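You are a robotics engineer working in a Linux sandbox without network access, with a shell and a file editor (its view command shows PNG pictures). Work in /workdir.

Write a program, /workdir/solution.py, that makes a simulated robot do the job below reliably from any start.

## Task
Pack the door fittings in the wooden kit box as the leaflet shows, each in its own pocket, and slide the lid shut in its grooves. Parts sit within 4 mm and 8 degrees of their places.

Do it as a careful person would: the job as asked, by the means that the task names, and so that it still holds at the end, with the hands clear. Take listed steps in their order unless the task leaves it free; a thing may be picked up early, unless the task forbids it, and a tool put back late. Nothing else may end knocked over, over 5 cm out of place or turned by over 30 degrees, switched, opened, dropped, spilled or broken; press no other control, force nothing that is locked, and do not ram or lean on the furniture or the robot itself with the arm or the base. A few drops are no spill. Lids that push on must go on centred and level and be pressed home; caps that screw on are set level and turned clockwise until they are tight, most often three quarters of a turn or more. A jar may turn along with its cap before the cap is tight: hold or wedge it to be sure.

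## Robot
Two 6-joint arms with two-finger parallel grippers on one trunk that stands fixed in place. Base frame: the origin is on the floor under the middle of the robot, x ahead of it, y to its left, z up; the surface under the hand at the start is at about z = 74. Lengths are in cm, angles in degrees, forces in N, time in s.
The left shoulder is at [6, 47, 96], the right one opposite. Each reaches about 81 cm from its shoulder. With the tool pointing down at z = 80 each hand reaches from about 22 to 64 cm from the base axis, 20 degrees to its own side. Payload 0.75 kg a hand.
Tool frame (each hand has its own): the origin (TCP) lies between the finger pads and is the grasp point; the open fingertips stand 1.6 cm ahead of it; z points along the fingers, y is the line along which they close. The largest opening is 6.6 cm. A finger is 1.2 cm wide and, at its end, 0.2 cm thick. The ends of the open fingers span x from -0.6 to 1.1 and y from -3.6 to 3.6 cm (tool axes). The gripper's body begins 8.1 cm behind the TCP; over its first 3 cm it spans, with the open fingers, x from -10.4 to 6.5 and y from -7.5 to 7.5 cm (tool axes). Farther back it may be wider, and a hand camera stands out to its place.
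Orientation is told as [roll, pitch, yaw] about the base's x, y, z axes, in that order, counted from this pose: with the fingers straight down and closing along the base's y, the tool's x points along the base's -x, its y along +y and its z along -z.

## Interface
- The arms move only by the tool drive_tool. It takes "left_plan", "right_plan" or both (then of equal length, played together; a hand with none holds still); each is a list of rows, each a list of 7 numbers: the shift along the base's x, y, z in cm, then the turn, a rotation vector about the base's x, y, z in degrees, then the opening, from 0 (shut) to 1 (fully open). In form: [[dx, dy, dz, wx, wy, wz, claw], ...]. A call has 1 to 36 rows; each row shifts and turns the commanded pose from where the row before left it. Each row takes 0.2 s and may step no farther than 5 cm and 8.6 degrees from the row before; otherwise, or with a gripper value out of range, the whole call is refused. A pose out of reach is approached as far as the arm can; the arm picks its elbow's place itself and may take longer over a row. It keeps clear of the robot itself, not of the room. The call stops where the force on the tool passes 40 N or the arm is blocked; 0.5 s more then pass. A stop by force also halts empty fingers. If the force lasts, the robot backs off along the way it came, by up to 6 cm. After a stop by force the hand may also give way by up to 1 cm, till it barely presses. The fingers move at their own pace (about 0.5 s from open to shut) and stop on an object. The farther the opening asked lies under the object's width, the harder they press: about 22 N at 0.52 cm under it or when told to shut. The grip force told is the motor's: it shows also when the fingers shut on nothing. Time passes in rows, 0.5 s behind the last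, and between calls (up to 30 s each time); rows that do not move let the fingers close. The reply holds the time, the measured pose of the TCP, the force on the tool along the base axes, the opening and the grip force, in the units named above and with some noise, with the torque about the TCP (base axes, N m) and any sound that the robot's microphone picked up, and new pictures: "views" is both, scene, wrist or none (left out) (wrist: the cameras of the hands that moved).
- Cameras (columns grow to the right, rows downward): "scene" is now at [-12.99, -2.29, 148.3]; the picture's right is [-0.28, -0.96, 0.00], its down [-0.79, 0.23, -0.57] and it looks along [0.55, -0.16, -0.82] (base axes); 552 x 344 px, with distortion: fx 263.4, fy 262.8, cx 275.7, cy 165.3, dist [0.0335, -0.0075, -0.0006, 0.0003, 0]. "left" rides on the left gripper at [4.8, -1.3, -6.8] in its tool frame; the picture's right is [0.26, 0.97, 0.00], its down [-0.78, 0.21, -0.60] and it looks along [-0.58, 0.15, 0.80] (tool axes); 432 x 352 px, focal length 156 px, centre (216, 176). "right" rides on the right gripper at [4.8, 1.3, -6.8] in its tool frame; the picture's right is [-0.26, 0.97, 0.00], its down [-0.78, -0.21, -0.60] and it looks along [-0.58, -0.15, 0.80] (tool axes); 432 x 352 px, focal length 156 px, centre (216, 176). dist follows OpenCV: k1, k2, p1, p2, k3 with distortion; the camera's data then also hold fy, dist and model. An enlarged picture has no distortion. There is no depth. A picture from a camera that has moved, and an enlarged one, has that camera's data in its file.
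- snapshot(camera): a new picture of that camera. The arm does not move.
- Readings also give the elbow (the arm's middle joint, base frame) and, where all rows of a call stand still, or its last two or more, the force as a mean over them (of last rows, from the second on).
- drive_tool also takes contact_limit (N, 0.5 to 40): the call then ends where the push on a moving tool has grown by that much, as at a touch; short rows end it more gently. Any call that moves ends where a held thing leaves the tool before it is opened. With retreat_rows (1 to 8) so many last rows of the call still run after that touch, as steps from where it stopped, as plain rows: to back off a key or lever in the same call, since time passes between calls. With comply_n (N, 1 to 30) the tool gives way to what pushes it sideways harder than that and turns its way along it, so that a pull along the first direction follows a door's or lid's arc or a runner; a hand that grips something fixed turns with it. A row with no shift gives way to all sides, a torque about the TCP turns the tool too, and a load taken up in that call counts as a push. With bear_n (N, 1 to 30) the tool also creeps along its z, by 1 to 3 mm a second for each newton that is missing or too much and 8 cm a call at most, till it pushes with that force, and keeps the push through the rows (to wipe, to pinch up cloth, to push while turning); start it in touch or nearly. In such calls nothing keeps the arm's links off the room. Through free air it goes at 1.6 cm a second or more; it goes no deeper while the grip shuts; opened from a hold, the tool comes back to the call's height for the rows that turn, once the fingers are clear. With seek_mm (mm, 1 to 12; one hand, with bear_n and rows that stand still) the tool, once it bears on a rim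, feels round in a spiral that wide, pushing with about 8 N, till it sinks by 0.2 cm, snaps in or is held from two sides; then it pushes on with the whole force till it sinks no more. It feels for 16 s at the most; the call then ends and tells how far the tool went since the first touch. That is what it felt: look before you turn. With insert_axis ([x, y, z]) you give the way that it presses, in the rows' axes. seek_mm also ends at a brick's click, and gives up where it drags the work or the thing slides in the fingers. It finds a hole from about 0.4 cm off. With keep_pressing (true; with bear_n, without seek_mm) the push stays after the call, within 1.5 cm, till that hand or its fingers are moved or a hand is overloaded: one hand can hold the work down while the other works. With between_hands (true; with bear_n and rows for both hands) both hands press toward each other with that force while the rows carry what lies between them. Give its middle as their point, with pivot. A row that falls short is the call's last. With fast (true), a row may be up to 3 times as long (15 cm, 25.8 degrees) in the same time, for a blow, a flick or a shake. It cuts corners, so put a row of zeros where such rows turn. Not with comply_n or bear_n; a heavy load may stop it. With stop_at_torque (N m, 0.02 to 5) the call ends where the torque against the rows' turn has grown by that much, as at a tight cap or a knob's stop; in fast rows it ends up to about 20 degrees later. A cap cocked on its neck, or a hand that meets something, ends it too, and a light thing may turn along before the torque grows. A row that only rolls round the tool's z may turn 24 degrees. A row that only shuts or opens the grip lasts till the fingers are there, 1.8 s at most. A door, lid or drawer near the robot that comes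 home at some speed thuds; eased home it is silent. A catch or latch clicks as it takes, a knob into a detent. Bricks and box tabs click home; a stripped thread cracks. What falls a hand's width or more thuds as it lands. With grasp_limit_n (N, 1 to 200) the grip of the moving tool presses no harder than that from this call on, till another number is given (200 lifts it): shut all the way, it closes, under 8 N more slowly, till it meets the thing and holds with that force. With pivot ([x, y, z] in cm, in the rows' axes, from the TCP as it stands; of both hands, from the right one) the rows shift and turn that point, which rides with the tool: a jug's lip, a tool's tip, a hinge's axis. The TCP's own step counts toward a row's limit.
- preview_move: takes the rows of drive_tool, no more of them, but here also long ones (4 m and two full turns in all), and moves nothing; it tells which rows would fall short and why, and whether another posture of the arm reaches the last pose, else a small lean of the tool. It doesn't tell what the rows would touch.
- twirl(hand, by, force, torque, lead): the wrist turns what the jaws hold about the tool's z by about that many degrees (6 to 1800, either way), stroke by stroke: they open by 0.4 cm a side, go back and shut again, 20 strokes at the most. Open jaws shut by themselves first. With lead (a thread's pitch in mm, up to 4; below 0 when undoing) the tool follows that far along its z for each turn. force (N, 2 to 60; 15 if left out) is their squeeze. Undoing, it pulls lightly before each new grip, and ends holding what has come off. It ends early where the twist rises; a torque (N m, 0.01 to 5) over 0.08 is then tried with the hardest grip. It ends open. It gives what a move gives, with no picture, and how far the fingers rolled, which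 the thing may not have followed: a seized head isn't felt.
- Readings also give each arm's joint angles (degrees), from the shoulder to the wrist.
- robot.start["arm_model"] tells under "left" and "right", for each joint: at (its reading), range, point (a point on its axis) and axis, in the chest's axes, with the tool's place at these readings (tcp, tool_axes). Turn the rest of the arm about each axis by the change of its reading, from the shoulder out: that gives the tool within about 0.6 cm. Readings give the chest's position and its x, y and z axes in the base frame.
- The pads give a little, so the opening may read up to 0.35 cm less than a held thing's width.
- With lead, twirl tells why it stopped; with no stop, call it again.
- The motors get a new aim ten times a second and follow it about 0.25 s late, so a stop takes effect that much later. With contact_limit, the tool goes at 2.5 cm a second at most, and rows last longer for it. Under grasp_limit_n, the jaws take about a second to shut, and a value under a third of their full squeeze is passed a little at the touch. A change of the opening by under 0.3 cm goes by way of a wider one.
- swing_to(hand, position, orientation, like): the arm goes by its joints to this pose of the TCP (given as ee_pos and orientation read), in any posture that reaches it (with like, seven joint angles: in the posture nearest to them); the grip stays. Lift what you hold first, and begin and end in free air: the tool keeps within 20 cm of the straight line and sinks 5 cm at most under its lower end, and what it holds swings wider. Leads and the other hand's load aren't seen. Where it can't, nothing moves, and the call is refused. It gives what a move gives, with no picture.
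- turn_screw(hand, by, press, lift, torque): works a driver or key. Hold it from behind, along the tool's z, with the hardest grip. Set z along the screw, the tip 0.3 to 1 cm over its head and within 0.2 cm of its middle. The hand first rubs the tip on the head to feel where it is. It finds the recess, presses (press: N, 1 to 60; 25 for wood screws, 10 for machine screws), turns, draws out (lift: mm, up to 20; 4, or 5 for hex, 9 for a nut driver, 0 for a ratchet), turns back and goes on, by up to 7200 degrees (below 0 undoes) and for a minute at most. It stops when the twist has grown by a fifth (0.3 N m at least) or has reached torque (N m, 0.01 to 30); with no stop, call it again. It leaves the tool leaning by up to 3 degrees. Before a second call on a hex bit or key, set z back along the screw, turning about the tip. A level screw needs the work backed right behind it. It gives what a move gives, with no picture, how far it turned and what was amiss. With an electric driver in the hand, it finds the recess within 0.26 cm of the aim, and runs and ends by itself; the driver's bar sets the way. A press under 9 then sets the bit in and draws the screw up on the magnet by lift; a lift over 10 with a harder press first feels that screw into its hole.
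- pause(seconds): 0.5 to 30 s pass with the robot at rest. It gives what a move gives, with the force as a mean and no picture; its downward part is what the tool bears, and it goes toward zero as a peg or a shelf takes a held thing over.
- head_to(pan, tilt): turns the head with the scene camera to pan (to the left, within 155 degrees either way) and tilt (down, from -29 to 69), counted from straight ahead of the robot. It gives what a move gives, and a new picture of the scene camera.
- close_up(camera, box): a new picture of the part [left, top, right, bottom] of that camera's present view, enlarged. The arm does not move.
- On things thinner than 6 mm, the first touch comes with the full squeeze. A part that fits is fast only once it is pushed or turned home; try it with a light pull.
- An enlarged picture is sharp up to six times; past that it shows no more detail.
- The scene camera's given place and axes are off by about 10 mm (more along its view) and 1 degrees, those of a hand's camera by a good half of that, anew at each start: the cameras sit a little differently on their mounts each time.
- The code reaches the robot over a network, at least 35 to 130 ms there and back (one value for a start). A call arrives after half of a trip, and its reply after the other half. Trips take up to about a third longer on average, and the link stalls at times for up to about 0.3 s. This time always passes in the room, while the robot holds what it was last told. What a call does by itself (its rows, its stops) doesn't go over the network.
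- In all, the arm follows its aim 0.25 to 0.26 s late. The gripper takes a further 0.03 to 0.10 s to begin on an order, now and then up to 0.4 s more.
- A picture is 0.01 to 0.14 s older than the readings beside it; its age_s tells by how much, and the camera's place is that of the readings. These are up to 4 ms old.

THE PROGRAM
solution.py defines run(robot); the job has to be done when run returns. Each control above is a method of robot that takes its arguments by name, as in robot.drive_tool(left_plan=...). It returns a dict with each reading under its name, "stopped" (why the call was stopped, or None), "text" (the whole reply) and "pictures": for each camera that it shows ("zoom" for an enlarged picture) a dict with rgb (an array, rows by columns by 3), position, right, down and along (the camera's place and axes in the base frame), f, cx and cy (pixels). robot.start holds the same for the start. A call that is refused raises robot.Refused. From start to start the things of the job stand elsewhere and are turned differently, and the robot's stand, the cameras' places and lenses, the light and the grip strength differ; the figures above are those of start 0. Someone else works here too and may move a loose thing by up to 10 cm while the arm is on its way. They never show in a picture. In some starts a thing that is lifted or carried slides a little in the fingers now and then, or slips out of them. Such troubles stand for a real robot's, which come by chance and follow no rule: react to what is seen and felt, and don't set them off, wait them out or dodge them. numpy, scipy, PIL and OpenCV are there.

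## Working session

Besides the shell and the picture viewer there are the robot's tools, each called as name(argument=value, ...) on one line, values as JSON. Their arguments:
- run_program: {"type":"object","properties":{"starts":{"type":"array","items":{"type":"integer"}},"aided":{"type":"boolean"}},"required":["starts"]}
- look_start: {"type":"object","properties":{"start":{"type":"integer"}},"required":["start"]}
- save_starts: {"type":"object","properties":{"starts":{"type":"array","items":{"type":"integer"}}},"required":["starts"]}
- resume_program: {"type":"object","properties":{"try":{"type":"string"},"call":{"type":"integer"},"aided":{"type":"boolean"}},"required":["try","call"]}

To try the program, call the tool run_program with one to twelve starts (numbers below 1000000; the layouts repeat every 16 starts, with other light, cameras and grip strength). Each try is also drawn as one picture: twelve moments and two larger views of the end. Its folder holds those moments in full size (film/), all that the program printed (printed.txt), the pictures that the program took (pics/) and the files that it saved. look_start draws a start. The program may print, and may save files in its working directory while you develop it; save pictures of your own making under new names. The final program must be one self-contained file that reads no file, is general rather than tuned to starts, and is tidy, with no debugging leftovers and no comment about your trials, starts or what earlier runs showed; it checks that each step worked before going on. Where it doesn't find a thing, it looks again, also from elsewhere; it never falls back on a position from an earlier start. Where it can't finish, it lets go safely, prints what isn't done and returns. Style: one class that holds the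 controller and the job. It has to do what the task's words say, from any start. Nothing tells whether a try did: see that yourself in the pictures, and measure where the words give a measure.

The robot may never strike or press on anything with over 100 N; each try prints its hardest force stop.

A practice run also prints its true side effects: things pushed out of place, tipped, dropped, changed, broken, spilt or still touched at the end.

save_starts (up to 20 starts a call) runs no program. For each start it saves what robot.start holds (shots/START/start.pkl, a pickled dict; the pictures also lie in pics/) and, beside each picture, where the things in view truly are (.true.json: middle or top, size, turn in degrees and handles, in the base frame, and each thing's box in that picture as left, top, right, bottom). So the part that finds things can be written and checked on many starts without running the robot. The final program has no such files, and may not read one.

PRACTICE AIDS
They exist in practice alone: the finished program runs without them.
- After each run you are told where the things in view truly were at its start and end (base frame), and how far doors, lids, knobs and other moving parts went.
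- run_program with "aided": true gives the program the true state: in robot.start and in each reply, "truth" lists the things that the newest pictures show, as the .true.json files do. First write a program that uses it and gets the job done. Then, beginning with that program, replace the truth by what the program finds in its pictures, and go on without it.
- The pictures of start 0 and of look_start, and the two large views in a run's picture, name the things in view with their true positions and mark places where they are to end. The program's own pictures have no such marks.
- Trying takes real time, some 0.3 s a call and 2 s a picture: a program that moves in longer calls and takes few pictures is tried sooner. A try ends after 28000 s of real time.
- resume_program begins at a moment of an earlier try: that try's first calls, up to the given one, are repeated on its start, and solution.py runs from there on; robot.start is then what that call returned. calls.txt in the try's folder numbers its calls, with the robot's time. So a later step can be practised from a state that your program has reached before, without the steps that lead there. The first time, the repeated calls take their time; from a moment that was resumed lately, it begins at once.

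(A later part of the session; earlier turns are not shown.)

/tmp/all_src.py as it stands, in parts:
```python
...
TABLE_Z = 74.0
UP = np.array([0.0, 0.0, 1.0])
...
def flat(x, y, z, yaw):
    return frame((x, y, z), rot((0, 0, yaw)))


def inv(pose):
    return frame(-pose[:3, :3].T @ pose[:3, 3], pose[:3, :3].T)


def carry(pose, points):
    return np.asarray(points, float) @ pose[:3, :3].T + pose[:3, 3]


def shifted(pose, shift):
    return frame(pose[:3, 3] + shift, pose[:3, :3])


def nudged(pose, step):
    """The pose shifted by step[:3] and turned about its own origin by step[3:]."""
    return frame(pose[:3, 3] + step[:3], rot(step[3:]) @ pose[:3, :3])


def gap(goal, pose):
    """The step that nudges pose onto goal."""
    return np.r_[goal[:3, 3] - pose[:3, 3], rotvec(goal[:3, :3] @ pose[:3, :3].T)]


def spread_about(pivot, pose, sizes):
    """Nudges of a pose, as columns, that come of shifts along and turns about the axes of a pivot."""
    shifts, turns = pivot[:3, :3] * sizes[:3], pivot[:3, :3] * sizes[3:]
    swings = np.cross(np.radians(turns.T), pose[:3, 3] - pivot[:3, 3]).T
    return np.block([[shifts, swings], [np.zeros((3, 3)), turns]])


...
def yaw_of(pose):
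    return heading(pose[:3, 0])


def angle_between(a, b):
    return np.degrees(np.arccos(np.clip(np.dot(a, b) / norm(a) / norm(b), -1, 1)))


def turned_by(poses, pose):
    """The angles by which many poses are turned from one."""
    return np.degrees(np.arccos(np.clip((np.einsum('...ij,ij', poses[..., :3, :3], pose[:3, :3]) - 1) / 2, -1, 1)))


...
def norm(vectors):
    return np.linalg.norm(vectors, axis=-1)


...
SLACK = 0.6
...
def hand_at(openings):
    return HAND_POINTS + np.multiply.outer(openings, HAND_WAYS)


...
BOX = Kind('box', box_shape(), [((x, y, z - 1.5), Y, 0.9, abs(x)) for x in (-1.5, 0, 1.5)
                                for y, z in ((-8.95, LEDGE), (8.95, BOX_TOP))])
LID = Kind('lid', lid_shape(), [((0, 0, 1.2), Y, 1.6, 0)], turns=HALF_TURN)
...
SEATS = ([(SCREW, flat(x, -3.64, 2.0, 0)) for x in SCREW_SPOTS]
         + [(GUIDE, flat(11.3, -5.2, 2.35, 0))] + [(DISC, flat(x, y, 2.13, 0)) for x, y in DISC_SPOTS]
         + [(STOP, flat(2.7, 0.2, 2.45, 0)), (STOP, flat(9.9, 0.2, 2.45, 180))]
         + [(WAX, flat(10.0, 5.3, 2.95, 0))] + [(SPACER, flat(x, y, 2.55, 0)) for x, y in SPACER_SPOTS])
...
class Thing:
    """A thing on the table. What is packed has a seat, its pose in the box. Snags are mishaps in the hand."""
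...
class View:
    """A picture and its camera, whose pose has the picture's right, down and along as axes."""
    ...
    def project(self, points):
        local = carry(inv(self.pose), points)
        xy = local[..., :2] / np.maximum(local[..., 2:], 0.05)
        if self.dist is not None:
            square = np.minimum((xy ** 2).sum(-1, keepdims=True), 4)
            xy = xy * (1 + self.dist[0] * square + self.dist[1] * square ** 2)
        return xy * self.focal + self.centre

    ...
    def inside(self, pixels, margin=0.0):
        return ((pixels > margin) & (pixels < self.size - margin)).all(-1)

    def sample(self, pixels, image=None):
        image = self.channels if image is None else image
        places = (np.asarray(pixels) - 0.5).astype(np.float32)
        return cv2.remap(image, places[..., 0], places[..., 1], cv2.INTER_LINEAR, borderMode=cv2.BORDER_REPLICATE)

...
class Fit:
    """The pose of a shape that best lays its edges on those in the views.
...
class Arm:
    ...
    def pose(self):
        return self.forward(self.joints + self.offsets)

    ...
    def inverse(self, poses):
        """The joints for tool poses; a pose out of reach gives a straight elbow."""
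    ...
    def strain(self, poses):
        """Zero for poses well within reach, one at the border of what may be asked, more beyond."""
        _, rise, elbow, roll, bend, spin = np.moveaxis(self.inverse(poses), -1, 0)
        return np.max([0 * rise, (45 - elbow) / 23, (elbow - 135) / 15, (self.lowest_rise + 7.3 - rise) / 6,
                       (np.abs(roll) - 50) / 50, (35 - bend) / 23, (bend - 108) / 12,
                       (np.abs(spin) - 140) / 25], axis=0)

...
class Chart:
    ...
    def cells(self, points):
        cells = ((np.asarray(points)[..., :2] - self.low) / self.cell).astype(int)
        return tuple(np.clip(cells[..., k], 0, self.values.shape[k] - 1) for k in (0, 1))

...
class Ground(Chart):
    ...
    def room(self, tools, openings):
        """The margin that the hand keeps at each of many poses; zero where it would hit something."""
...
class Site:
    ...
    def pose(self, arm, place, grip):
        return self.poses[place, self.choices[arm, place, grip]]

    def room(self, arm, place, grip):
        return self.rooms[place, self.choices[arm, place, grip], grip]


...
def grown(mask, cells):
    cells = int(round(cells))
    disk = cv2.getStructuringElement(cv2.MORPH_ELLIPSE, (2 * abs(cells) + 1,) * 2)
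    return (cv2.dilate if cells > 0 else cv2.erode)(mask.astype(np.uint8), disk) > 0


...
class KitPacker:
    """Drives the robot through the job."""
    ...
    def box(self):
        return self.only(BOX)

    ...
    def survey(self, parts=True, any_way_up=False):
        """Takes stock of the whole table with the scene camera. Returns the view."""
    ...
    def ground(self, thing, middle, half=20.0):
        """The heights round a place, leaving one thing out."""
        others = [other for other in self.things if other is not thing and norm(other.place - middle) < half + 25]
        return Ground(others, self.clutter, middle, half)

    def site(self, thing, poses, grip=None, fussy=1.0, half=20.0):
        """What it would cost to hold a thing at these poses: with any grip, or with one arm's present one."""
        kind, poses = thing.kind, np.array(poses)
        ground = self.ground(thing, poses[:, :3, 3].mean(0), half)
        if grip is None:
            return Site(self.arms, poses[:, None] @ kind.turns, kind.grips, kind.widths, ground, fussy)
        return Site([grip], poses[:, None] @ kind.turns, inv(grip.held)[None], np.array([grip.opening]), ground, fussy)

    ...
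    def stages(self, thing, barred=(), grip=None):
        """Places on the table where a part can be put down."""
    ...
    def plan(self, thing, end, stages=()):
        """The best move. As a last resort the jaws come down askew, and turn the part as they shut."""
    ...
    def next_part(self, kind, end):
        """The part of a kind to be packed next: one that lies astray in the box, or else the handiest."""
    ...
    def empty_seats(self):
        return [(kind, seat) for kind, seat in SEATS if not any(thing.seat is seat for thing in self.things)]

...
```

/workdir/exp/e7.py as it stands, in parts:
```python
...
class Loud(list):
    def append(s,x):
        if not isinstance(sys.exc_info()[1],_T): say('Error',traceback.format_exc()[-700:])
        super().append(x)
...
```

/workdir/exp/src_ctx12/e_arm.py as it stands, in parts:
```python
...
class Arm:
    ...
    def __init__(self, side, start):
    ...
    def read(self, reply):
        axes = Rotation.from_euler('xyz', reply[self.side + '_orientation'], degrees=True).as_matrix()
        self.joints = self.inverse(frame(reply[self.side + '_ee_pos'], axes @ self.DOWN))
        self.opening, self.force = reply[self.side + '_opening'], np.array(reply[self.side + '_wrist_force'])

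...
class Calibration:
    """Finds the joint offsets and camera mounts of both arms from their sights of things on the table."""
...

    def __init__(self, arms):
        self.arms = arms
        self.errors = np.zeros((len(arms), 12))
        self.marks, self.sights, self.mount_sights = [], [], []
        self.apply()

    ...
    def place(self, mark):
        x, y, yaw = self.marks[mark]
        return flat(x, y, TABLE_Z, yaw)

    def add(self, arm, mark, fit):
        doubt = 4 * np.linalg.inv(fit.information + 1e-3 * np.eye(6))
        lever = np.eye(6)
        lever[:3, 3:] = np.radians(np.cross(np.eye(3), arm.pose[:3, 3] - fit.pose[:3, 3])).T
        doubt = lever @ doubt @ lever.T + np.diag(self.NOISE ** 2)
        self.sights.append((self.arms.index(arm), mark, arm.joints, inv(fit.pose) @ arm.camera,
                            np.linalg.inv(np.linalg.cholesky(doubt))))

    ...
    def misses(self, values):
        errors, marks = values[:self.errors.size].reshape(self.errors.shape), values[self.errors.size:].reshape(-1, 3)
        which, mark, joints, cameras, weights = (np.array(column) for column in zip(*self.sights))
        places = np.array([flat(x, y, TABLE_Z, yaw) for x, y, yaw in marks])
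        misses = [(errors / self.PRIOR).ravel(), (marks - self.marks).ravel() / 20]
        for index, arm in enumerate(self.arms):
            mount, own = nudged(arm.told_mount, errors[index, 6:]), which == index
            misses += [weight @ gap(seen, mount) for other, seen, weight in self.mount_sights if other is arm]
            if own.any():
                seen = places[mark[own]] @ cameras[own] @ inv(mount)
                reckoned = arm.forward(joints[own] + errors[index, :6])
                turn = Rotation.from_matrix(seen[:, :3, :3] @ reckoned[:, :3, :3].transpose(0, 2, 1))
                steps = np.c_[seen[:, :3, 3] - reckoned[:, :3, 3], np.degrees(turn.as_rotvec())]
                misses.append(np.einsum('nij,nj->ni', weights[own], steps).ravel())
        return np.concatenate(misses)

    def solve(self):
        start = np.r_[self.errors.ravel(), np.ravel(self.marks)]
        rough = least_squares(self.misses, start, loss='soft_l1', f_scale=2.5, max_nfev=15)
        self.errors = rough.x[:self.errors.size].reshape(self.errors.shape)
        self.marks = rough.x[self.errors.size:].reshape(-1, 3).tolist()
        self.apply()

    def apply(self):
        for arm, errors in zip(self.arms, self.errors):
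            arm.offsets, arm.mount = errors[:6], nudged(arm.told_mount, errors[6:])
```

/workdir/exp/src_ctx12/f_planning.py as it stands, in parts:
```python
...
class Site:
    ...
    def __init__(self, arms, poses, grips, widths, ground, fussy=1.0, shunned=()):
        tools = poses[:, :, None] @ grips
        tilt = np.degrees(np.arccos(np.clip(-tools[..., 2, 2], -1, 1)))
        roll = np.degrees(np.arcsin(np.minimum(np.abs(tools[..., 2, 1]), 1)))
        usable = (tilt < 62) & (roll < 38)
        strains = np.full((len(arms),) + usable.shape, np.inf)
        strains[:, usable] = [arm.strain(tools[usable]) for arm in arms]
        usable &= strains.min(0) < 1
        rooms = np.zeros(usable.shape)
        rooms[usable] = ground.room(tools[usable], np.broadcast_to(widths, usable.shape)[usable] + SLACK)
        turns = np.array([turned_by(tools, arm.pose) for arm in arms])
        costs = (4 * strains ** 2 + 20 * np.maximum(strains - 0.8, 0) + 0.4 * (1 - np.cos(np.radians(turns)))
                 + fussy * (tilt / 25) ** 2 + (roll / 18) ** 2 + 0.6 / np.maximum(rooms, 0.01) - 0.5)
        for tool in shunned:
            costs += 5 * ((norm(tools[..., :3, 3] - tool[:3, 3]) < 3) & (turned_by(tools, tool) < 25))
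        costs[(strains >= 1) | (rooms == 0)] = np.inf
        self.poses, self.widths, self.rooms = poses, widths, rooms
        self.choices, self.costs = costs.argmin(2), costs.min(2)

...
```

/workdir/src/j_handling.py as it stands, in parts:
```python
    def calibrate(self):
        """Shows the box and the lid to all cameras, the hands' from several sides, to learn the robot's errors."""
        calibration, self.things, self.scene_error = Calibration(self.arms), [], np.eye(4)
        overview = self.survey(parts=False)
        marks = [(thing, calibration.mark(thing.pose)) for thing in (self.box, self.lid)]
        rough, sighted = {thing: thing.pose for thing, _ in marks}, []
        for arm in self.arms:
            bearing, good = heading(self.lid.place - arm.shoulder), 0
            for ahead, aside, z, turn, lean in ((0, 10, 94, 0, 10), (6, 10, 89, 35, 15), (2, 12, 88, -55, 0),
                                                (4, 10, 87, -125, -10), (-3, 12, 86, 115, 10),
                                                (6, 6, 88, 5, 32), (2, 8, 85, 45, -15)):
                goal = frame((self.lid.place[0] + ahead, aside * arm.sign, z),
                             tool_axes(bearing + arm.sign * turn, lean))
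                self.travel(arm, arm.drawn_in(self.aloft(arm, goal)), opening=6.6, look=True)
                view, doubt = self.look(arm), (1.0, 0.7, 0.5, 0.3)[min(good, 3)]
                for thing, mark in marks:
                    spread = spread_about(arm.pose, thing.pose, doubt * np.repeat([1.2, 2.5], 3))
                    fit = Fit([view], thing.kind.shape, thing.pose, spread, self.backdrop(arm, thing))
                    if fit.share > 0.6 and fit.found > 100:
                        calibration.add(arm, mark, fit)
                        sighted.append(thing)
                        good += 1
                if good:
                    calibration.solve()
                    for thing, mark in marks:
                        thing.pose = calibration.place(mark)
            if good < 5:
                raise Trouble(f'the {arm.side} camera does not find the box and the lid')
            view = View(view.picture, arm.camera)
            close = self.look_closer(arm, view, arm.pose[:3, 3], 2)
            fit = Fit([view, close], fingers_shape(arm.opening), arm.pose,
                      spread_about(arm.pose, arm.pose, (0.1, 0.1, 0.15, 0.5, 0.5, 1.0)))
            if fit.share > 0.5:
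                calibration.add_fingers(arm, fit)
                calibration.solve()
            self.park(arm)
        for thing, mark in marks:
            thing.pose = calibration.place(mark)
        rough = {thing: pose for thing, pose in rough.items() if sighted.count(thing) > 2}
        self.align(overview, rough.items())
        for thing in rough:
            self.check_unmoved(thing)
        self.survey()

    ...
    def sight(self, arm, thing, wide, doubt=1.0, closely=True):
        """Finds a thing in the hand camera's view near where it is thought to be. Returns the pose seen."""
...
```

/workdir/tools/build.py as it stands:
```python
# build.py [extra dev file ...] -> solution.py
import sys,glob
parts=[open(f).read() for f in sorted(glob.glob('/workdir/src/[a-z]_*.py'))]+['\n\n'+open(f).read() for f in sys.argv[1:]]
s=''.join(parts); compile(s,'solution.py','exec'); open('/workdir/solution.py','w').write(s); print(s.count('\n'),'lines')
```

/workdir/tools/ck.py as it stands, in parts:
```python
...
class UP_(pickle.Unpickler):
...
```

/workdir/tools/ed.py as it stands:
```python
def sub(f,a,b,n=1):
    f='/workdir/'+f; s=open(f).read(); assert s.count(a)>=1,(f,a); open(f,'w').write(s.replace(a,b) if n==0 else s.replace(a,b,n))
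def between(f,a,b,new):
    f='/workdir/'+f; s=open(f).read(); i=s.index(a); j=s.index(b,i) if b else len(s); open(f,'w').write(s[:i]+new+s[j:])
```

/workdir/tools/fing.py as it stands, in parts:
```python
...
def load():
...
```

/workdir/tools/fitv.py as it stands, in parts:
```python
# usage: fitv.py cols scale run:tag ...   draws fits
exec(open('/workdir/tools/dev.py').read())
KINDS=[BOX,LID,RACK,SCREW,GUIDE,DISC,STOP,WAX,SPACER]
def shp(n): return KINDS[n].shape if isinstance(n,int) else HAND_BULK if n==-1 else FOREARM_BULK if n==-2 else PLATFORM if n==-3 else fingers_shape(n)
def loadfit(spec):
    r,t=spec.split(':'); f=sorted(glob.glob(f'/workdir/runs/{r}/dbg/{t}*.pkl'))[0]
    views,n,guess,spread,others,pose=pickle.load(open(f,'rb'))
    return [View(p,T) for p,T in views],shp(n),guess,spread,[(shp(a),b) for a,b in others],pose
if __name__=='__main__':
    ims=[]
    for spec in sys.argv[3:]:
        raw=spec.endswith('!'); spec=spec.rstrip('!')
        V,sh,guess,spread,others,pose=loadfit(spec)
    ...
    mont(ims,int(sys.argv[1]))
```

```bash
cd /workdir; python3 - <<'E'
exec(open('/workdir/tools/ed.py').read())
sub('src/j_handling.py','''        rough, sighted = {thing: thing.pose for thing, _ in marks}, []
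''','''        rough, sighted = {thing: thing.pose for thing, _ in marks}, []
        for thing, mark in marks:
            thing.pose = calibration.place(mark)
''')
sub('src/j_handling.py','''                if good:
                    calibration.solve()
                    for thing, mark in marks:
                        thing.pose = calibration.place(mark)
''','''                if good:
                    calibration.solve()
''')
sub('src/j_handling.py','''        for thing, mark in marks:
            thing.pose = calibration.place(mark)
        rough = {''','''        rough = {''')
sub('src/j_handling.py','''        for thing, mark in marks:
            thing.pose = calibration.place(mark)
        for arm in self.arms:''','''        for arm in self.arms:''')
between('src/j_handling.py','        calibration, self.things, self.scene_error','        for arm in self.arms:','''        self.things, self.scene_error = [], np.eye(4)
        overview = self.survey(parts=False)
        rough = {thing: thing.pose for thing in (self.box, self.lid)}
        calibration = Calibration(self.arms, list(rough))
''')
sub('src/j_handling.py','for thing, mark in marks:\n                    spread','for thing in rough:\n                    spread')
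sub('src/j_handling.py','''                        calibration.add(arm, mark, fit)
                        sighted.append(thing)
''','''                        calibration.add(arm, thing, fit)
''')
sub('src/j_handling.py','if sighted.count(thing) > 2}','if calibration.sights_of(thing) > 2}')
between('src/e_arm.py','    def __init__(self, arms):','    def add(self','''    def __init__(self, arms, things):
        self.arms, self.things = arms, things
        self.errors = np.zeros((len(arms), 12))
        self.marks = np.array([(*thing.place[:2], yaw_of(thing.pose)) for thing in things])
        self.sights, self.mount_sights = [], []
        self.apply()

    def sights_of(self, thing):
        return sum(self.things[sight[1]] is thing for sight in self.sights)

''')
sub('src/e_arm.py','def add(self, arm, mark, fit):','def add(self, arm, thing, fit):')
sub('src/e_arm.py','self.arms.index(arm), mark, arm.joints','self.arms.index(arm), self.things.index(thing), arm.joints')
sub('src/e_arm.py','np.ravel(self.marks)]','self.marks.ravel()]')
sub('src/e_arm.py','.reshape(-1, 3).tolist()','.reshape(-1, 3)')
sub('src/e_arm.py','''nudged(arm.told_mount, errors[6:])
''','''nudged(arm.told_mount, errors[6:])
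        for thing, (x, y, yaw) in zip(self.things, self.marks):
            thing.pose = flat(x, y, TABLE_Z, yaw)
''')
E
sed -n 1,40p src/j_handling.py; sed -n '/^class Calibration/,$p' src/e_arm.py; cat tools/ck.py; grep -v "    fit\|settle\|sits" runs/037_start97/out.txt | cut -c1-190 | sed -n '/grip floor guide/,/grip wax/p' | head -60
```

```text
    def calibrate(self):
        """Shows the box and the lid to all cameras, the hands' from several sides, to learn the robot's errors."""
        self.things, self.scene_error = [], np.eye(4)
        overview = self.survey(parts=False)
        rough = {thing: thing.pose for thing in (self.box, self.lid)}
        calibration = Calibration(self.arms, list(rough))
        for arm in self.arms:
            bearing, good = heading(self.lid.place - arm.shoulder), 0
            for ahead, aside, z, turn, lean in ((0, 10, 94, 0, 10), (6, 10, 89, 35, 15), (2, 12, 88, -55, 0),
                                                (4, 10, 87, -125, -10), (-3, 12, 86, 115, 10),
                                                (6, 6, 88, 5, 32), (2, 8, 85, 45, -15)):
                goal = frame((self.lid.place[0] + ahead, aside * arm.sign, z),
                             tool_axes(bearing + arm.sign * turn, lean))
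                self.travel(arm, arm.drawn_in(self.aloft(arm, goal)), opening=6.6, look=True)
                view, doubt = self.look(arm), (1.0, 0.7, 0.5, 0.3)[min(good, 3)]
                for thing in rough:
                    spread = spread_about(arm.pose, thing.pose, doubt * np.repeat([1.2, 2.5], 3))
                    fit = Fit([view], thing.kind.shape, thing.pose, spread, self.backdrop(arm, thing))
                    if fit.share > 0.6 and fit.found > 100:
                        calibration.add(arm, thing, fit)
                        good += 1
                if good:
                    calibration.solve()
            if good < 5:
                raise Trouble(f'the {arm.side} camera does not find the box and the lid')
            view = View(view.picture, arm.camera)
            close = self.look_closer(arm, view, arm.pose[:3, 3], 2)
            fit = Fit([view, close], fingers_shape(arm.opening), arm.pose,
                      spread_about(arm.pose, arm.pose, (0.1, 0.1, 0.15, 0.5, 0.5, 1.0)))
            if fit.share > 0.5:
                calibration.add_fingers(arm, fit)
                calibration.solve()
            self.park(arm)
        rough = {thing: pose for thing, pose in rough.items() if calibration.sights_of(thing) > 2}
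        self.align(overview, rough.items())
        for thing in rough:
            self.check_unmoved(thing)
        self.survey()

class Calibration:
    """Finds the joint offsets and camera mounts of both arms from their sights of things on the table."""
    PRIOR = np.array([1.2, 1.2, 1.2, 2.0, 2.0, 2.0, 0.6, 0.6, 0.6, 0.7, 0.7, 0.7])
    NOISE = np.array([0.03, 0.03, 0.04, 0.12, 0.12, 0.12])
    FINGER_NOISE = np.array([0.05, 0.04, 0.07, 0.35, 0.35, 0.15])

    def __init__(self, arms, things):
        self.arms, self.things = arms, things
        self.errors = np.zeros((len(arms), 12))
        self.marks = np.array([(*thing.place[:2], yaw_of(thing.pose)) for thing in things])
        self.sights, self.mount_sights = [], []
        self.apply()

    def sights_of(self, thing):
        return sum(self.things[sight[1]] is thing for sight in self.sights)

    def add(self, arm, thing, fit):
        doubt = 4 * np.linalg.inv(fit.information + 1e-3 * np.eye(6))
        lever = np.eye(6)
        lever[:3, 3:] = np.radians(np.cross(np.eye(3), arm.pose[:3, 3] - fit.pose[:3, 3])).T
        doubt = lever @ doubt @ lever.T + np.diag(self.NOISE ** 2)
        self.sights.append((self.arms.index(arm), self.things.index(thing), arm.joints, inv(fit.pose) @ arm.camera,
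                            np.linalg.inv(np.linalg.cholesky(doubt))))

    def add_fingers(self, arm, fit):
        self.mount_sights.append((arm, inv(fit.pose) @ arm.camera, np.diag(1 / self.FINGER_NOISE)))

    def misses(self, values):
        errors, marks = values[:self.errors.size].reshape(self.errors.shape), values[self.errors.size:].reshape(-1, 3)
        which, mark, joints, cameras, weights = (np.array(column) for column in zip(*self.sights))
        places = np.array([flat(x, y, TABLE_Z, yaw) for x, y, yaw in marks])
        misses = [(errors / self.PRIOR).ravel(), (marks - self.marks).ravel() / 20]
        for index, arm in enumerate(self.arms):
            mount, own = nudged(arm.told_mount, errors[index, 6:]), which == index
            misses += [weight @ gap(seen, mount) for other, seen, weight in self.mount_sights if other is arm]
            if own.any():
                seen = places[mark[own]] @ cameras[own] @ inv(mount)
                reckoned = arm.forward(joints[own] + errors[index, :6])
                turn = Rotation.from_matrix(seen[:, :3, :3] @ reckoned[:, :3, :3].transpose(0, 2, 1))
                steps = np.c_[seen[:, :3, 3] - reckoned[:, :3, 3], np.degrees(turn.as_rotvec())]
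                misses.append(np.einsum('nij,nj->ni', weights[own], steps).ravel())
        return np.concatenate(misses)

    def solve(self):
        start = np.r_[self.errors.ravel(), self.marks.ravel()]
        rough = least_squares(self.misses, start, loss='soft_l1', f_scale=2.5, max_nfev=15)
        self.errors = rough.x[:self.errors.size].reshape(self.errors.shape)
        self.marks = rough.x[self.errors.size:].reshape(-1, 3)
        self.apply()

    def apply(self):
        for arm, errors in zip(self.arms, self.errors):
            arm.offsets, arm.mount = errors[:6], nudged(arm.told_mount, errors[6:])
        for thing, (x, y, yaw) in zip(self.things, self.marks):
            thing.pose = flat(x, y, TABLE_Z, yaw)
__name__='x'
exec(open('/workdir/tools/fitv.py').read())
import io
class Loud(list): pass
class UP_(pickle.Unpickler):
    def persistent_load(s,p): return KINDS[p[1]] if p[0]=='k' else globals()[p[1]]
def loadck(f):
    d,e=UP_(open(f,'rb')).load(); k=KitPacker.__new__(KitPacker); k.refuted=[]; k.border=-np.inf; k.__dict__.update(d); return k
def topimg(f,x0=12,x1=85,y0=-105,y1=50,c=.125,z=74):
    p,pose=pickle.load(open(f[:-4]+'.pkl','rb')); p['rgb']=cv2.imread(f)[:,:,::-1]; v=View(p,pose)
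    X_,Y_=np.meshgrid(np.arange(x1,x0,-c),np.arange(y1,y0,-c),indexing='ij'); P=np.dstack([X_,Y_,0*X_+z])
    return (255*(v.sample(v.project(P),v.rgb)[:,:,::-1]/255)**.7).astype(np.uint8),P
if __name__=='x' and len(sys.argv)>1:
    k=loadck('runs/014_start6/dbg/ck30.pkl'); O=sorted(glob.glob('runs/014_start6/dbg/over*.png'),key=lambda f:int(f.split('over')[1][:-4]))
    a,P=topimg(O[1]); b,_=topimg(O[2]); m=k.clutter.at(P)>75; a=a.copy()
    cv2.drawContours(a,cv2.findContours(m.astype(np.uint8),cv2.RETR_LIST,cv2.CHAIN_APPROX_NONE)[0],-1,(0,0,255),1)
    cv2.drawContours(a,cv2.findContours((k.table.at(P)>0).astype(np.uint8),cv2.RETR_LIST,cv2.CHAIN_APPROX_NONE)[0],-1,(0,255,0),1)
    mont([a,b],1)
[200 548]   grip floor guide at [ 50.73 -24.57  75.7 ] right cost 9.2 tilt 20 final True op 2.2->0.54 held-plan [-0.11  0.   -0.    0.   -0.09  0.  ]
[202 555] TROUBLE the floor guide lies badly in the fingers in ['insert', 'insert', 'aim_at', 'aim_at']
[202 555] CK 202 aim right
[210 567]   set_down [51.12 -8.38 75.7 ] -90
[218 580]   search box lacking 0
[218 580]   search lid lacking 0
[218 580] stock lid:0.6 box:0.3 disc:0.9 spacer:0.5 spacer:0.6 spacer:0.6 disc:0.7 spacer:0.6 stop:0.8 stop:0.9 guide:0.6 pot:0.5 lacking []
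[218 580]   recover 
[218 580] CK 218 pack
[223 602]   grip floor guide at [51.42 -8.27 75.7 ] right cost 10.5 tilt 20 final True op 2.2->0.53 held-plan [-0.03  0.   -0.05  0.   -0.12  0.  ]
[227 609] TROUBLE the floor guide lies badly in the fingers in ['insert', 'insert', 'aim_at', 'aim_at']
[227 609] CK 227 aim right
[235 621]   set_down [51.12 -8.38 75.7 ] -90
[243 634]   search box lacking 0
[243 634]   search lid lacking 0
[243 634] stock lid:0.6 box:0.3 disc:0.9 spacer:0.5 spacer:0.6 spacer:0.6 disc:0.7 spacer:0.6 stop:0.8 stop:0.9 guide:0.6 pot:0.5 lacking []
[243 634]   recover 
[243 634] CK 243 pack
[248 656]   grip floor guide at [51.23 -8.35 75.7 ] right cost 12.2 tilt 19 final True op 2.2->0.54 held-plan [ 0.25  0.   -0.2   0.    0.26  0.  ]
[254 665]   sink guide False 2 hover [0.1  0.04] end [ 0.26 -0.04  0.95  0.45 -0.31  0.08] rim 1.35 lift 0.3 [-0.01] Fz 5.0 tilt 10
[256 668] TROUBLE the floor guide lies badly in the fingers in ['insert', 'insert', 'aim_at', 'aim_at']
[256 668] CK 256 aim right
[263 678]   set_down [51.12 -8.38 75.7 ] -90
[271 692]   search box lacking 0
[271 692]   search lid lacking 0
[271 692] stock lid:0.6 box:0.3 disc:0.9 spacer:0.5 spacer:0.6 spacer:0.6 disc:0.7 spacer:0.6 stop:0.8 stop:0.9 guide:0.6 pot:0.5 lacking []
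[271 692]   recover 
[271 692] CK 271 pack
[276 714]   grip floor guide at [50.99 -8.43 75.7 ] right cost 14.4 tilt 19 final True op 2.2->0.54 held-plan [-0.08  0.    0.19  0.    0.18  0.  ]
[282 724]   sink guide False 2 hover [ 0.15 -0.  ] end [-0.1   0.12  1.21 -0.15  0.16  0.17] rim 1.35 lift 0.0 [0.03] Fz 7.3 tilt 2
[287 731]   sink guide True 3 hover [-0.26 -0.15] end [-0.06 -0.04 -0.03 -0.05 -0.07 -0.21] rim 1.35 lift 0.0 [0.95, 0.52] Fz 5.7 tilt 2
[293 736]   inspect floor guide seated True TRUE [-0.1   0.   -0.05] yaw -180 tilt 0
[293 736] CK 293 pack
[297 745]   grip anti-jump disc at [ 45.6  -33.68  74.91] right cost 0.1 tilt 0 final True op 5.1->3.28 held-plan [ 0.04  0.    0.14  0.   -0.1   0.  ]
[303 756]   sink disc True 2 hover [-0.14 -0.12] end [-0.02 -0.03  0.13 -0.16  0.3   0.16] rim 0.78 lift 0.0 [0.48] Fz 3.7 tilt 5
[309 761]   inspect anti-jump disc seated True TRUE [ 0.    0.   -0.03] yaw 97 tilt 0
[309 761] CK 309 pack
[313 770]   grip anti-jump disc at [ 64.7  -30.2   74.91] right cost 1.8 tilt 10 final True op 5.1->3.28 held-plan [-0.21  0.    0.32  0.   -0.01  0.  ]
[319 780]   sink disc False 2 hover [-0.06 -0.13] end [ 0.03  0.12  0.53  0.08 -0.11  0.02] rim 0.78 lift 0.0 [0.1] Fz 9.3 tilt 3
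[322 785]   sink disc False 1 hover [-0.2  -0.15] end [ 0.17  0.3   0.7   0.41 -0.53 -0.21] rim 0.78 lift 0.0 [] Fz 6.0 tilt 2
[326 791]   sink disc True 2 hover [0.11 0.19] end [ 0.   -0.06 -0.04  0.09  0.2   0.31] rim 0.78 lift 0.0 [0.37] Fz 5.0 tilt 1
[332 796]   inspect anti-jump disc seated True TRUE [-0.1  -0.1  -0.03] yaw -112 tilt 0
[332 796] CK 332 pack
[336 806]   grip track stop at [ 60.46 -38.13  75.8 ] right cost 0.6 tilt 1 final True op 4.1->2.39 held-plan [-0.17  0.    0.17  0.   -0.08  0.  ]
[341 817]   sink stop False 1 hover [-0.02  0.07] end [ 0.03 -0.03  1.31  0.12  0.06  0.15] rim 1.35 lift 0.0 [] Fz 7.9 tilt 1
[350 827]   sink stop True 7 hover [ 0.07 -0.2 ] end [ 0.08  0.51  0.04  1.5  -0.47  0.  ] rim 1.35 lift 0.0 [1.07, 0.94, 0.72, 0.5, 0.36, 0.16] Fz 22.7 tilt 23
[357 838]   sink stop False 1 hover [-0.2  -0.14] end [ 0.21  0.4   1.39  0.3  -0.11  0.46] rim 1.35 lift 0.3 [] Fz 4.3 tilt 1
[360 843]   sink stop False 1 hover [0.09 0.26] end [ 0.18  0.    1.33  0.51 -0.5  -0.44] rim 1.35 lift 0.3 [] Fz 7.1 tilt 1
[367 851]   sink stop True 5 hover [0.17 0.14] end [ 0.04  0.12  0.41  0.54  0.12 -0.49] rim 1.35 lift 0.15 [0.86, 0.71, 0.58, 0.08] Fz 15.7 tilt 23
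[374 862]   sink stop False 1 hover [-0.07  0.  ] end [-0.04  0.02  1.51  0.48  0.29 -0.19] rim 1.35 lift 0.45 [] Fz 8.5 tilt 3
[376 864] TROUBLE the track stop lies badly in the fingers in ['insert', 'insert', 'aim_at', 'aim_at']
[376 864] CK 376 aim right
[384 878]   set_down [ 50.12 -38.62  75.8 ] 120
[392 889]   search box lacking 0
[392 889]   search lid lacking 0
[392 889] stock lid:0.6 box:0.4 spacer:0.5 spacer:0.6 spacer:0.6 spacer:0.6 stop:0.8 stop:0.8 pot:0.5 lacking []
[392 889]   recover 
[392 889] CK 392 pack
[396 904]   grip track stop at [ 50.11 -38.6   75.8 ] right cost 0.4 tilt 0 final True op 4.1->2.36 held-plan [-0.06  0.   -0.07  0.    0.31  0.  ]
[402 916]   sink stop False 2 hover [-0.07  0.1 ] end [-0.   -0.02  1.13  0.22 -0.22 -0.12] rim 1.35 lift 0.0 [0.11] Fz 9.7 tilt 3
```

```bash
cd /workdir; cat > tools/aim.py <<'E'
import sys; A=sys.argv[1:]; sys.argv=sys.argv[:1]
exec(open('/workdir/tools/ck.py').read())
np.set_printoptions(precision=2,suppress=True,linewidth=160)
for a in A:
    r,n=a.split(':'); d,e=UP_(open(f'/workdir/runs/{r}/dbg/ck{n}.pkl','rb')).load(); k=KitPacker.__new__(KitPacker); k.__dict__.update(d)
    arm=getattr(k,e[1]); seat=e[2]; th=arm.load
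    goals=k.box.pose@seat@th.kind.turns; goals=goals[turned_by(goals,th.pose)<turned_by(goals,th.pose).min()+20]
    g=k.ground(th,goals[0,:3,3],16)
    for lift in (0,.15,.3,.45):
        t=np.array([shifted(x,lift*UP)@inv(arm.held) for x in goals])
        P=carry(t[0],hand_at(arm.opening+SLACK)); pen=g.grown[0][g.cells(P)]-.2-P[:,2]
        print(a,lift,'strain',arm.strain(t),'joints',arm.inverse(t[0]),'room',g.room(t,np.full(len(t),arm.opening+SLACK)),'worst',carry(inv(t[0]),P[pen.argmax()]),f'{pen.max():.2f}',carry(inv(k.box.pose),P[pen.argmax()]))
    end=k.site(Thing(th.kind,seat),[k.box.pose@seat],fussy=2.)
    for i,x in enumerate(k.arms):
        c=end.costs[i,0]+th.kind.costs; j=np.argsort(c)[:3]; print(x.side,c[j],[end.room(i,0,q) for q in j],[round(float(x.strain(end.pose(i,0,q)@th.kind.grips[q])),2) for q in j])
E
python3 tools/aim.py 037_start97:202 037_start97:227 037_start97:256 037_start97:376; grep -h "lies badly" runs/03*/out.txt | wc -l; grep -c "lies badly" runs/03*/out.txt | grep -v ":0"
```

```text
037_start97:202 0 strain [1.02] joints [  62.45   12.02   21.44  -17.64   73.23 -112.28] room [0.25] worst [-1.8  -2.73 -3.  ] -0.13 [14.05 -1.95  6.79]
037_start97:202 0.15 strain [1.03] joints [  62.45   12.15   21.4   -17.63   73.39 -112.34] room [0.25] worst [-1.8  -2.73 -3.  ] -0.28 [14.05 -1.95  6.94]
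037_start97:202 0.3 strain [1.03] joints [  62.45   12.27   21.36  -17.61   73.54 -112.39] room [0.45] worst [-1.8  -2.73 -3.  ] -0.43 [14.05 -1.95  7.09]
037_start97:202 0.45 strain [1.03] joints [  62.45   12.39   21.31  -17.6    73.7  -112.44] room [0.45] worst [-1.8  -2.73 -3.  ] -0.58 [14.05 -1.95  7.24]
left [inf inf inf] [np.float64(0.0), np.float64(0.0), np.float64(0.0)] [8.83, 6.16, 4.78]
right [inf inf inf] [np.float64(0.0), np.float64(0.0), np.float64(0.0)] [8.17, 8.01, 7.74]
037_start97:227 0 strain [1.01] joints [  62.51   12.09   21.67  -17.57   73.15 -112.35] room [0.25] worst [-1.8  -2.73 -3.  ] -0.08 [14.07 -1.86  6.74]
037_start97:227 0.15 strain [1.02] joints [  62.51   12.21   21.63  -17.55   73.31 -112.4 ] room [0.25] worst [-1.8  -2.73 -3.  ] -0.23 [14.07 -1.86  6.89]
037_start97:227 0.3 strain [1.02] joints [  62.51   12.34   21.59  -17.54   73.46 -112.45] room [0.25] worst [-1.8  -2.73 -3.  ] -0.38 [14.07 -1.86  7.04]
037_start97:227 0.45 strain [1.02] joints [  62.51   12.46   21.54  -17.52   73.62 -112.51] room [0.25] worst [-1.8  -2.73 -3.  ] -0.53 [14.07 -1.86  7.19]
left [6.   6.   6.33] [np.float64(0.1), np.float64(0.1), np.float64(0.1)] [0.0, 0.0, 0.0]
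right [10.93 10.93 14.89] [np.float64(0.1), np.float64(0.1), np.float64(0.1)] [0.84, 0.84, 0.96]
037_start97:256 0 strain [0.57] joints [  65.08   15.65   31.91  -27.11   65.31 -104.53] room [0.] worst [-10.9  -2.8  -7.5] 0.87 [14.1   8.92  5.79]
037_start97:256 0.15 strain [0.57] joints [  65.08   15.8    31.91  -27.08   65.44 -104.61] room [0.] worst [-10.9  -2.8  -7.5] 0.72 [14.1   8.92  5.94]
037_start97:256 0.3 strain [0.57] joints [  65.08   15.95   31.91  -27.05   65.57 -104.68] room [0.] worst [-10.9  -2.8  -7.5] 0.57 [14.1   8.92  6.09]
037_start97:256 0.45 strain [0.57] joints [  65.08   16.09   31.91  -27.02   65.71 -104.76] room [0.] worst [-10.9  -2.8  -7.5] 0.42 [14.1   8.92  6.24]
left [5.5  5.5  5.95] [np.float64(0.1), np.float64(0.1), np.float64(0.1)] [0.0, 0.0, 0.18]
right [11.19 11.19 15.19] [np.float64(0.1), np.float64(0.1), np.float64(0.1)] [0.85, 0.85, 0.97]
037_start97:376 0 strain [0.88] joints [  44.62   38.62   93.85   94.02   32.09 -129.96] room [0.] worst [0.84 1.67 1.49] 0.45 [2.31 1.91 1.35]
037_start97:376 0.15 strain [0.87] joints [  44.62   38.85   93.9    93.73   32.08 -129.62] room [0.] worst [0.84 1.67 1.49] 0.30 [2.31 1.91 1.5 ]
037_start97:376 0.3 strain [0.87] joints [  44.62   39.08   93.95   93.44   32.07 -129.28] room [0.] worst [0.84 1.67 1.49] 0.15 [2.31 1.91 1.65]
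037_start97:376 0.45 strain [0.86] joints [  44.62   39.31   94.     93.15   32.06 -128.94] room [0.] worst [0.84 1.67 1.49] 0.00 [2.31 1.91 1.8 ]
left [2.66 2.68 2.91] [np.float64(0.25), np.float64(0.25), np.float64(0.25)] [0.0, 0.15, 0.4]
right [2.03 2.3  2.41] [np.float64(0.25), np.float64(0.25), np.float64(0.25)] [0.0, 0.0, 0.04]
9
runs/030_start17/out.txt:2
runs/032_start48/out.txt:1
runs/032_start49/out.txt:1
runs/034_start65/out.txt:1
runs/037_start97/out.txt:4
```

```bash
cd /workdir; cat > tools/plans.py <<'E'
import sys; A=sys.argv[1:]; sys.argv=sys.argv[:1]
exec(open('/workdir/tools/ck.py').read())
for r in A:
  for f in sorted(glob.glob(f'/workdir/runs/{r}/dbg/ck*.pkl'),key=lambda f:int(f.split('ck')[-1][:-4])):
    d,e=UP_(open(f,'rb')).load()
    if e[0]!='pack': continue
    k=KitPacker.__new__(KitPacker); k.__dict__.update(d)
    for t in k.things:
        if t.seat is not None and t.kind.small: t.seat=min((x for _,x in SEATS),key=lambda x:norm(x[:3,3]-t.seat[:3,3]))
    kind,seat=k.empty_seats()[0]; end=k.site(Thing(kind,seat),[k.box.pose@seat],fussy=2.)
    th=k.next_part(kind,end); end=k.site(th,[k.box.pose@seat],fussy=2.+3*th.snags)
    m=k.plan(th,end); m=k.plan(th,end,k.stages(th)) if m.cost>10.5 else m
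    print(r[-3:],f.split('/')[-1][:-4],kind.name.split()[-1],m.arm.side,m.final,f'{m.cost:.1f} strain {m.arm.strain(m.goal@m.grip):.2f} tilt {angle_between((m.goal@m.grip)[:3,2],-UP):.0f}',flush=True)
E
export OMP_NUM_THREADS=1 OPENBLAS_NUM_THREADS=1; python3 tools/plans.py 037_start97 037_start113 037_start120 037_start125 > /tmp/q0.txt & sleep 8
python3 - <<'E'
exec(open('/workdir/tools/ed.py').read())
sub('src/f_planning.py','''        costs = (4 * strains ** 2 + 20 * np.maximum(strains - 0.8, 0) + 0.4 * (1 - np.cos(np.radians(turns)))
                 + fussy * (tilt / 25) ** 2 + (roll / 18) ** 2 + 0.6 / np.maximum(rooms, 0.01) - 0.5)''','''        costs = (4 * strains ** 2 + 20 * np.maximum(fussy * (strains - 0.6) - 0.2, 0) + fussy * (tilt / 25) ** 2
                 + (roll / 18) ** 2 + 0.4 * (1 - np.cos(np.radians(turns))) + 0.6 / np.maximum(rooms, 0.01) - 0.5)''')
E
python3 tools/plans.py 037_start97 037_start113 037_start120 037_start125 > /tmp/q1.txt; wait; diff /tmp/q0.txt /tmp/q1.txt; wc -l /tmp/q0.txt; awk '$8>0.6' /tmp/q1.txt
```

```text
5,8c5,8
< t97 ck193 guide right True 9.8 strain 0.85 tilt 20
< t97 ck218 guide right True 10.8 strain 0.85 tilt 20
< t97 ck243 guide right True 12.5 strain 0.84 tilt 20
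< t97 ck271 guide right True 14.7 strain 0.85 tilt 20
---
> t97 ck193 guide right True 14.7 strain 0.85 tilt 20
> t97 ck218 guide right False 17.3 strain 0.33 tilt 20
> t97 ck243 guide right False 19.2 strain 0.33 tilt 20
> t97 ck271 guide right False 20.1 strain 0.33 tilt 20
62 /tmp/q0.txt
t97 ck121 screw left False 18.0 strain 0.61 tilt 28
t97 ck193 guide right True 14.7 strain 0.85 tilt 20
113 ck387 spacer left True 8.7 strain 0.63 tilt 30
113 ck420 spacer left True 4.9 strain 0.63 tilt 20
```

```bash
cd /workdir; ls shots | wc -l; ls shots/3 shots/3/pics; cat shots/3/pics/000_scene.true.json | head -c 700
```

```text
16
shots/3:
pics
start.pkl

shots/3/pics:
000_left.json
000_left.png
000_left.true.json
000_right.json
000_right.png
000_right.true.json
000_scene.json
000_scene.png
000_scene.true.json
{"time_s": 0.0, "things": [{"name": "wooden kit box", "centre": [55.8, 0.7, 77.4], "size": [30.0, 18.8, 6.9], "yaw": -93.0, "tilt": 0, "foot_top_z": [74.0, 80.9], "box": [204, 131, 283, 182]}, {"name": "sliding lid", "centre": [34.6, -1.1, 75.2], "size": [28.9, 17.8, 2.4], "yaw": -88.0, "tilt": 0, "foot_top_z": [74.0, 76.4], "box": [215, 176, 298, 231]}, {"name": "wall spacer", "centre": [40.5, 21.2, 75.9], "size": [2.6, 2.6, 3.8], "yaw": -8.0, "tilt": 0, "foot_top_z": [74.0, 77.8], "box": [188, 189, 198, 200]}, {"name": "wall spacer", "centre": [63.7, 24.4, 75.9], "size": [2.6, 2.6, 3.8], "yaw": -110.0, "tilt": 0, "foot_top_z": [74.0, 77.8], "box": [183, 146, 193, 156]}, {"name": "wall spac
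```

save_starts(starts=[1000,1001,1002,1003,1004,1005,1006,1007,1008,1009,1010,1011,1012,1013,1014,1015,1016,1017,1018,1019])

```text
shots/1000: start.pkl, pics/000_scene.true.json, pics/000_right.true.json, pics/000_left.true.json
shots/1001: start.pkl, pics/000_scene.true.json, pics/000_right.true.json, pics/000_left.true.json
shots/1002: start.pkl, pics/000_scene.true.json, pics/000_right.true.json, pics/000_left.true.json
shots/1003: start.pkl, pics/000_scene.true.json, pics/000_right.true.json, pics/000_left.true.json
shots/1004: start.pkl, pics/000_scene.true.json, pics/000_right.true.json, pics/000_left.true.json
shots/1005: start.pkl, pics/000_scene.true.json, pics/000_right.true.json, pics/000_left.true.json
shots/1006: start.pkl, pics/000_scene.true.json, pics/000_right.true.json, pics/000_left.true.json
shots/1007: start.pkl, pics/000_scene.true.json, pics/000_right.true.json, pics/000_left.true.json
shots/1008: start.pkl, pics/000_scene.true.json, pics/000_right.true.json, pics/000_left.true.json
shots/1009: start.pkl, pics/000_scene.true.json, pics/000_right.true.json, pics/000_left.true.json
shots/1010: start.pkl, pics/000_scene.true.json, pics/000_right.true.json, pics/000_left.true.json
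shots/1011: start.pkl, pics/000_scene.true.json, pics/000_right.true.json, pics/000_left.true.json
shots/1012: start.pkl, pics/000_scene.true.json, pics/000_right.true.json, pics/000_left.true.json
shots/1013: start.pkl, pics/000_scene.true.json, pics/000_right.true.json, pics/000_left.true.json
shots/1014: start.pkl, pics/000_scene.true.json, pics/000_right.true.json, pics/000_left.true.json
shots/1015: start.pkl, pics/000_scene.true.json, pics/000_right.true.json, pics/000_left.true.json
shots/1016: start.pkl, pics/000_scene.true.json, pics/000_right.true.json, pics/000_left.true.json
shots/1017: start.pkl, pics/000_scene.true.json, pics/000_right.true.json, pics/000_left.true.json
shots/1018: start.pkl, pics/000_scene.true.json, pics/000_right.true.json, pics/000_left.true.json
shots/1019: start.pkl, pics/000_scene.true.json, pics/000_right.true.json, pics/000_left.true.json
```

```bash
cd /workdir; cat > tools/screen.py <<'E'
import sys; A=sys.argv[1:]; sys.argv=sys.argv[:1]
exec(open('/workdir/tools/ck.py').read())
import json
np.set_printoptions(precision=1,suppress=True,linewidth=200)
C='/workdir/shots/stats.pkl'; S=pickle.load(open(C,'rb')) if os.path.exists(C) else {}
for d in glob.glob('/workdir/shots/[0-9]*'):
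    n=int(d.split('/')[-1])
    if n in S: continue
    st=pickle.load(open(d+'/start.pkl','rb')); T=json.load(open(d+'/pics/000_scene.true.json'))['things']; o={}
    poses={k:flat(*t['centre'][:2],74,t['yaw']) for k in (BOX,LID) for t in T if k.name in t['name']}
    for cam in ('scene','left','right'):
        v=View(st['pictures'][cam]); k=LID
        f=Fit([v],k.shape,poses[k],spread_about(v.pose,poses[k],(1,1,1.5,1,1,1) if cam=='scene' else (1,1,1,3,3,3)))
        g=gap(f.pose,poses[k]); o[cam+'_err']=norm(g[:3]) if f.share>.45 else np.nan; o[cam+'_turn']=norm(g[3:]) if f.share>.45 else np.nan
        P=carry(f.pose,np.array([(x,y,0) for x in np.linspace(-13,13,40) for y in (-10.5,10.5)]+[(x,y,0) for x in (-16,16) for y in np.linspace(-8,8,20)])); px=v.project(P); px=px[v.inside(px,2)]
        rgb=np.median(v.sample(px[None],v.rgb)[0],0) if len(px)>10 else np.full(3,np.nan)
        o[cam+'_light']=rgb.mean(); o[cam+'_rb']=100*np.log(rgb[0]/rgb[2]); o[cam+'_g']=100*np.log(rgb[1]**2/rgb[0]/rgb[2])
        L=v.rgb.mean(2); hp=L-cv2.GaussianBlur(L,(0,0),1.5); m=L>.6*rgb.mean(); o[cam+'_grain']=100*np.median(np.abs(hp[m]))/rgb.mean()
        a=np.abs(cv2.Laplacian(cv2.GaussianBlur(L,(0,0),.7),-1)); b=np.abs(cv2.Laplacian(cv2.GaussianBlur(L,(0,0),2),-1)); o[cam+'_sharp']=np.percentile(a,99)/np.percentile(b,99)
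    S[n]=o
pickle.dump(S,open(C,'wb'))
N=sorted(S)
for key in S[N[0]]:
    v=np.array([S[n][key] for n in N]); i=[j for j in np.argsort(v) if np.isfinite(v[j])]
    print(f'{key:12s} med {np.nanmedian(v):6.1f} low',' '.join(f'{N[j]}:{v[j]:.1f}' for j in i[:3]),' high',' '.join(f'{N[j]}:{v[j]:.1f}' for j in i[::-1][:3]),'nan',len(N)-len(i))
E
python3 tools/screen.py 2>&1 | grep -v Warn
```

```text
scene_err    med    1.6 low 9:0.6 1006:0.8 1003:0.9  high 1015:3.9 1011:3.3 1019:2.9 nan 0
scene_turn   med    0.8 low 9:0.2 7:0.3 15:0.3  high 1015:1.9 13:1.8 1011:1.7 nan 0
scene_light  med  121.6 low 13:99.0 10:103.2 1005:105.1  high 1003:154.3 8:149.9 1:148.0 nan 0
scene_rb     med    6.8 low 1007:-7.6 1000:-5.1 1019:-4.3  high 1015:18.1 0:16.6 1:16.5 nan 0
scene_g      med    5.1 low 10:-1.7 1002:0.1 5:0.7  high 3:11.8 1017:11.1 1007:9.8 nan 0
scene_grain  med    1.2 low 2:0.6 4:0.6 1000:0.7  high 1007:1.9 1012:1.9 1009:1.8 nan 0
scene_sharp  med    5.1 low 1016:4.2 2:4.2 1002:4.3  high 9:6.0 0:5.9 11:5.9 nan 0
left_err     med    1.7 low 1015:0.5 1019:0.5 1016:0.9  high 1011:3.7 9:3.5 1001:3.5 nan 0
left_turn    med    2.6 low 11:1.1 1003:1.1 1000:1.3  high 1017:8.4 9:7.5 1009:7.4 nan 0
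left_light   med  135.5 low 1018:83.6 15:84.1 7:93.1  high 1017:168.8 5:162.3 1013:161.5 nan 0
left_rb      med    6.4 low 1000:-9.3 1019:-3.1 1009:-2.5  high 1005:14.0 1014:13.7 1004:13.0 nan 0
left_g       med    5.1 low 1002:-6.2 8:-2.6 10:-1.1  high 11:8.8 1017:8.5 1015:8.5 nan 0
left_grain   med    1.2 low 1003:0.8 1017:0.8 1005:0.9  high 1012:2.2 9:2.0 1001:1.7 nan 0
left_sharp   med    4.6 low 2:3.2 1007:3.4 1011:3.5  high 1003:6.6 1010:6.4 7:6.3 nan 0
right_err    med    1.2 low 1008:0.4 1011:0.7 10:0.7  high 8:3.5 1000:3.3 1010:3.2 nan 0
right_turn   med    2.5 low 9:1.3 1012:1.4 15:1.5  high 14:5.6 1000:5.6 1006:5.6 nan 0
right_light  med  112.5 low 1019:94.1 10:98.5 1015:100.3  high 1003:162.3 0:140.6 1010:139.1 nan 0
right_rb     med    8.1 low 1000:-7.5 1007:-3.2 1016:-1.9  high 1004:20.8 1013:18.0 0:16.3 nan 0
right_g      med    4.7 low 12:-0.8 10:-0.7 1002:-0.4  high 1015:10.0 11:8.5 9:8.5 nan 0
right_grain  med    1.3 low 12:0.8 1004:0.8 8:0.8  high 13:2.2 14:2.1 6:2.0 nan 0
right_sharp  med    4.6 low 1010:3.2 1003:3.3 9:3.3  high 4:6.8 1013:6.4 1002:6.3 nan 0
```

```bash
cd /workdir; echo '{}' > dev.json; awk 'length>120' src/*.py; python3 tools/build.py exp/dev.py exp/e7.py
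```

```text
2640 lines
```

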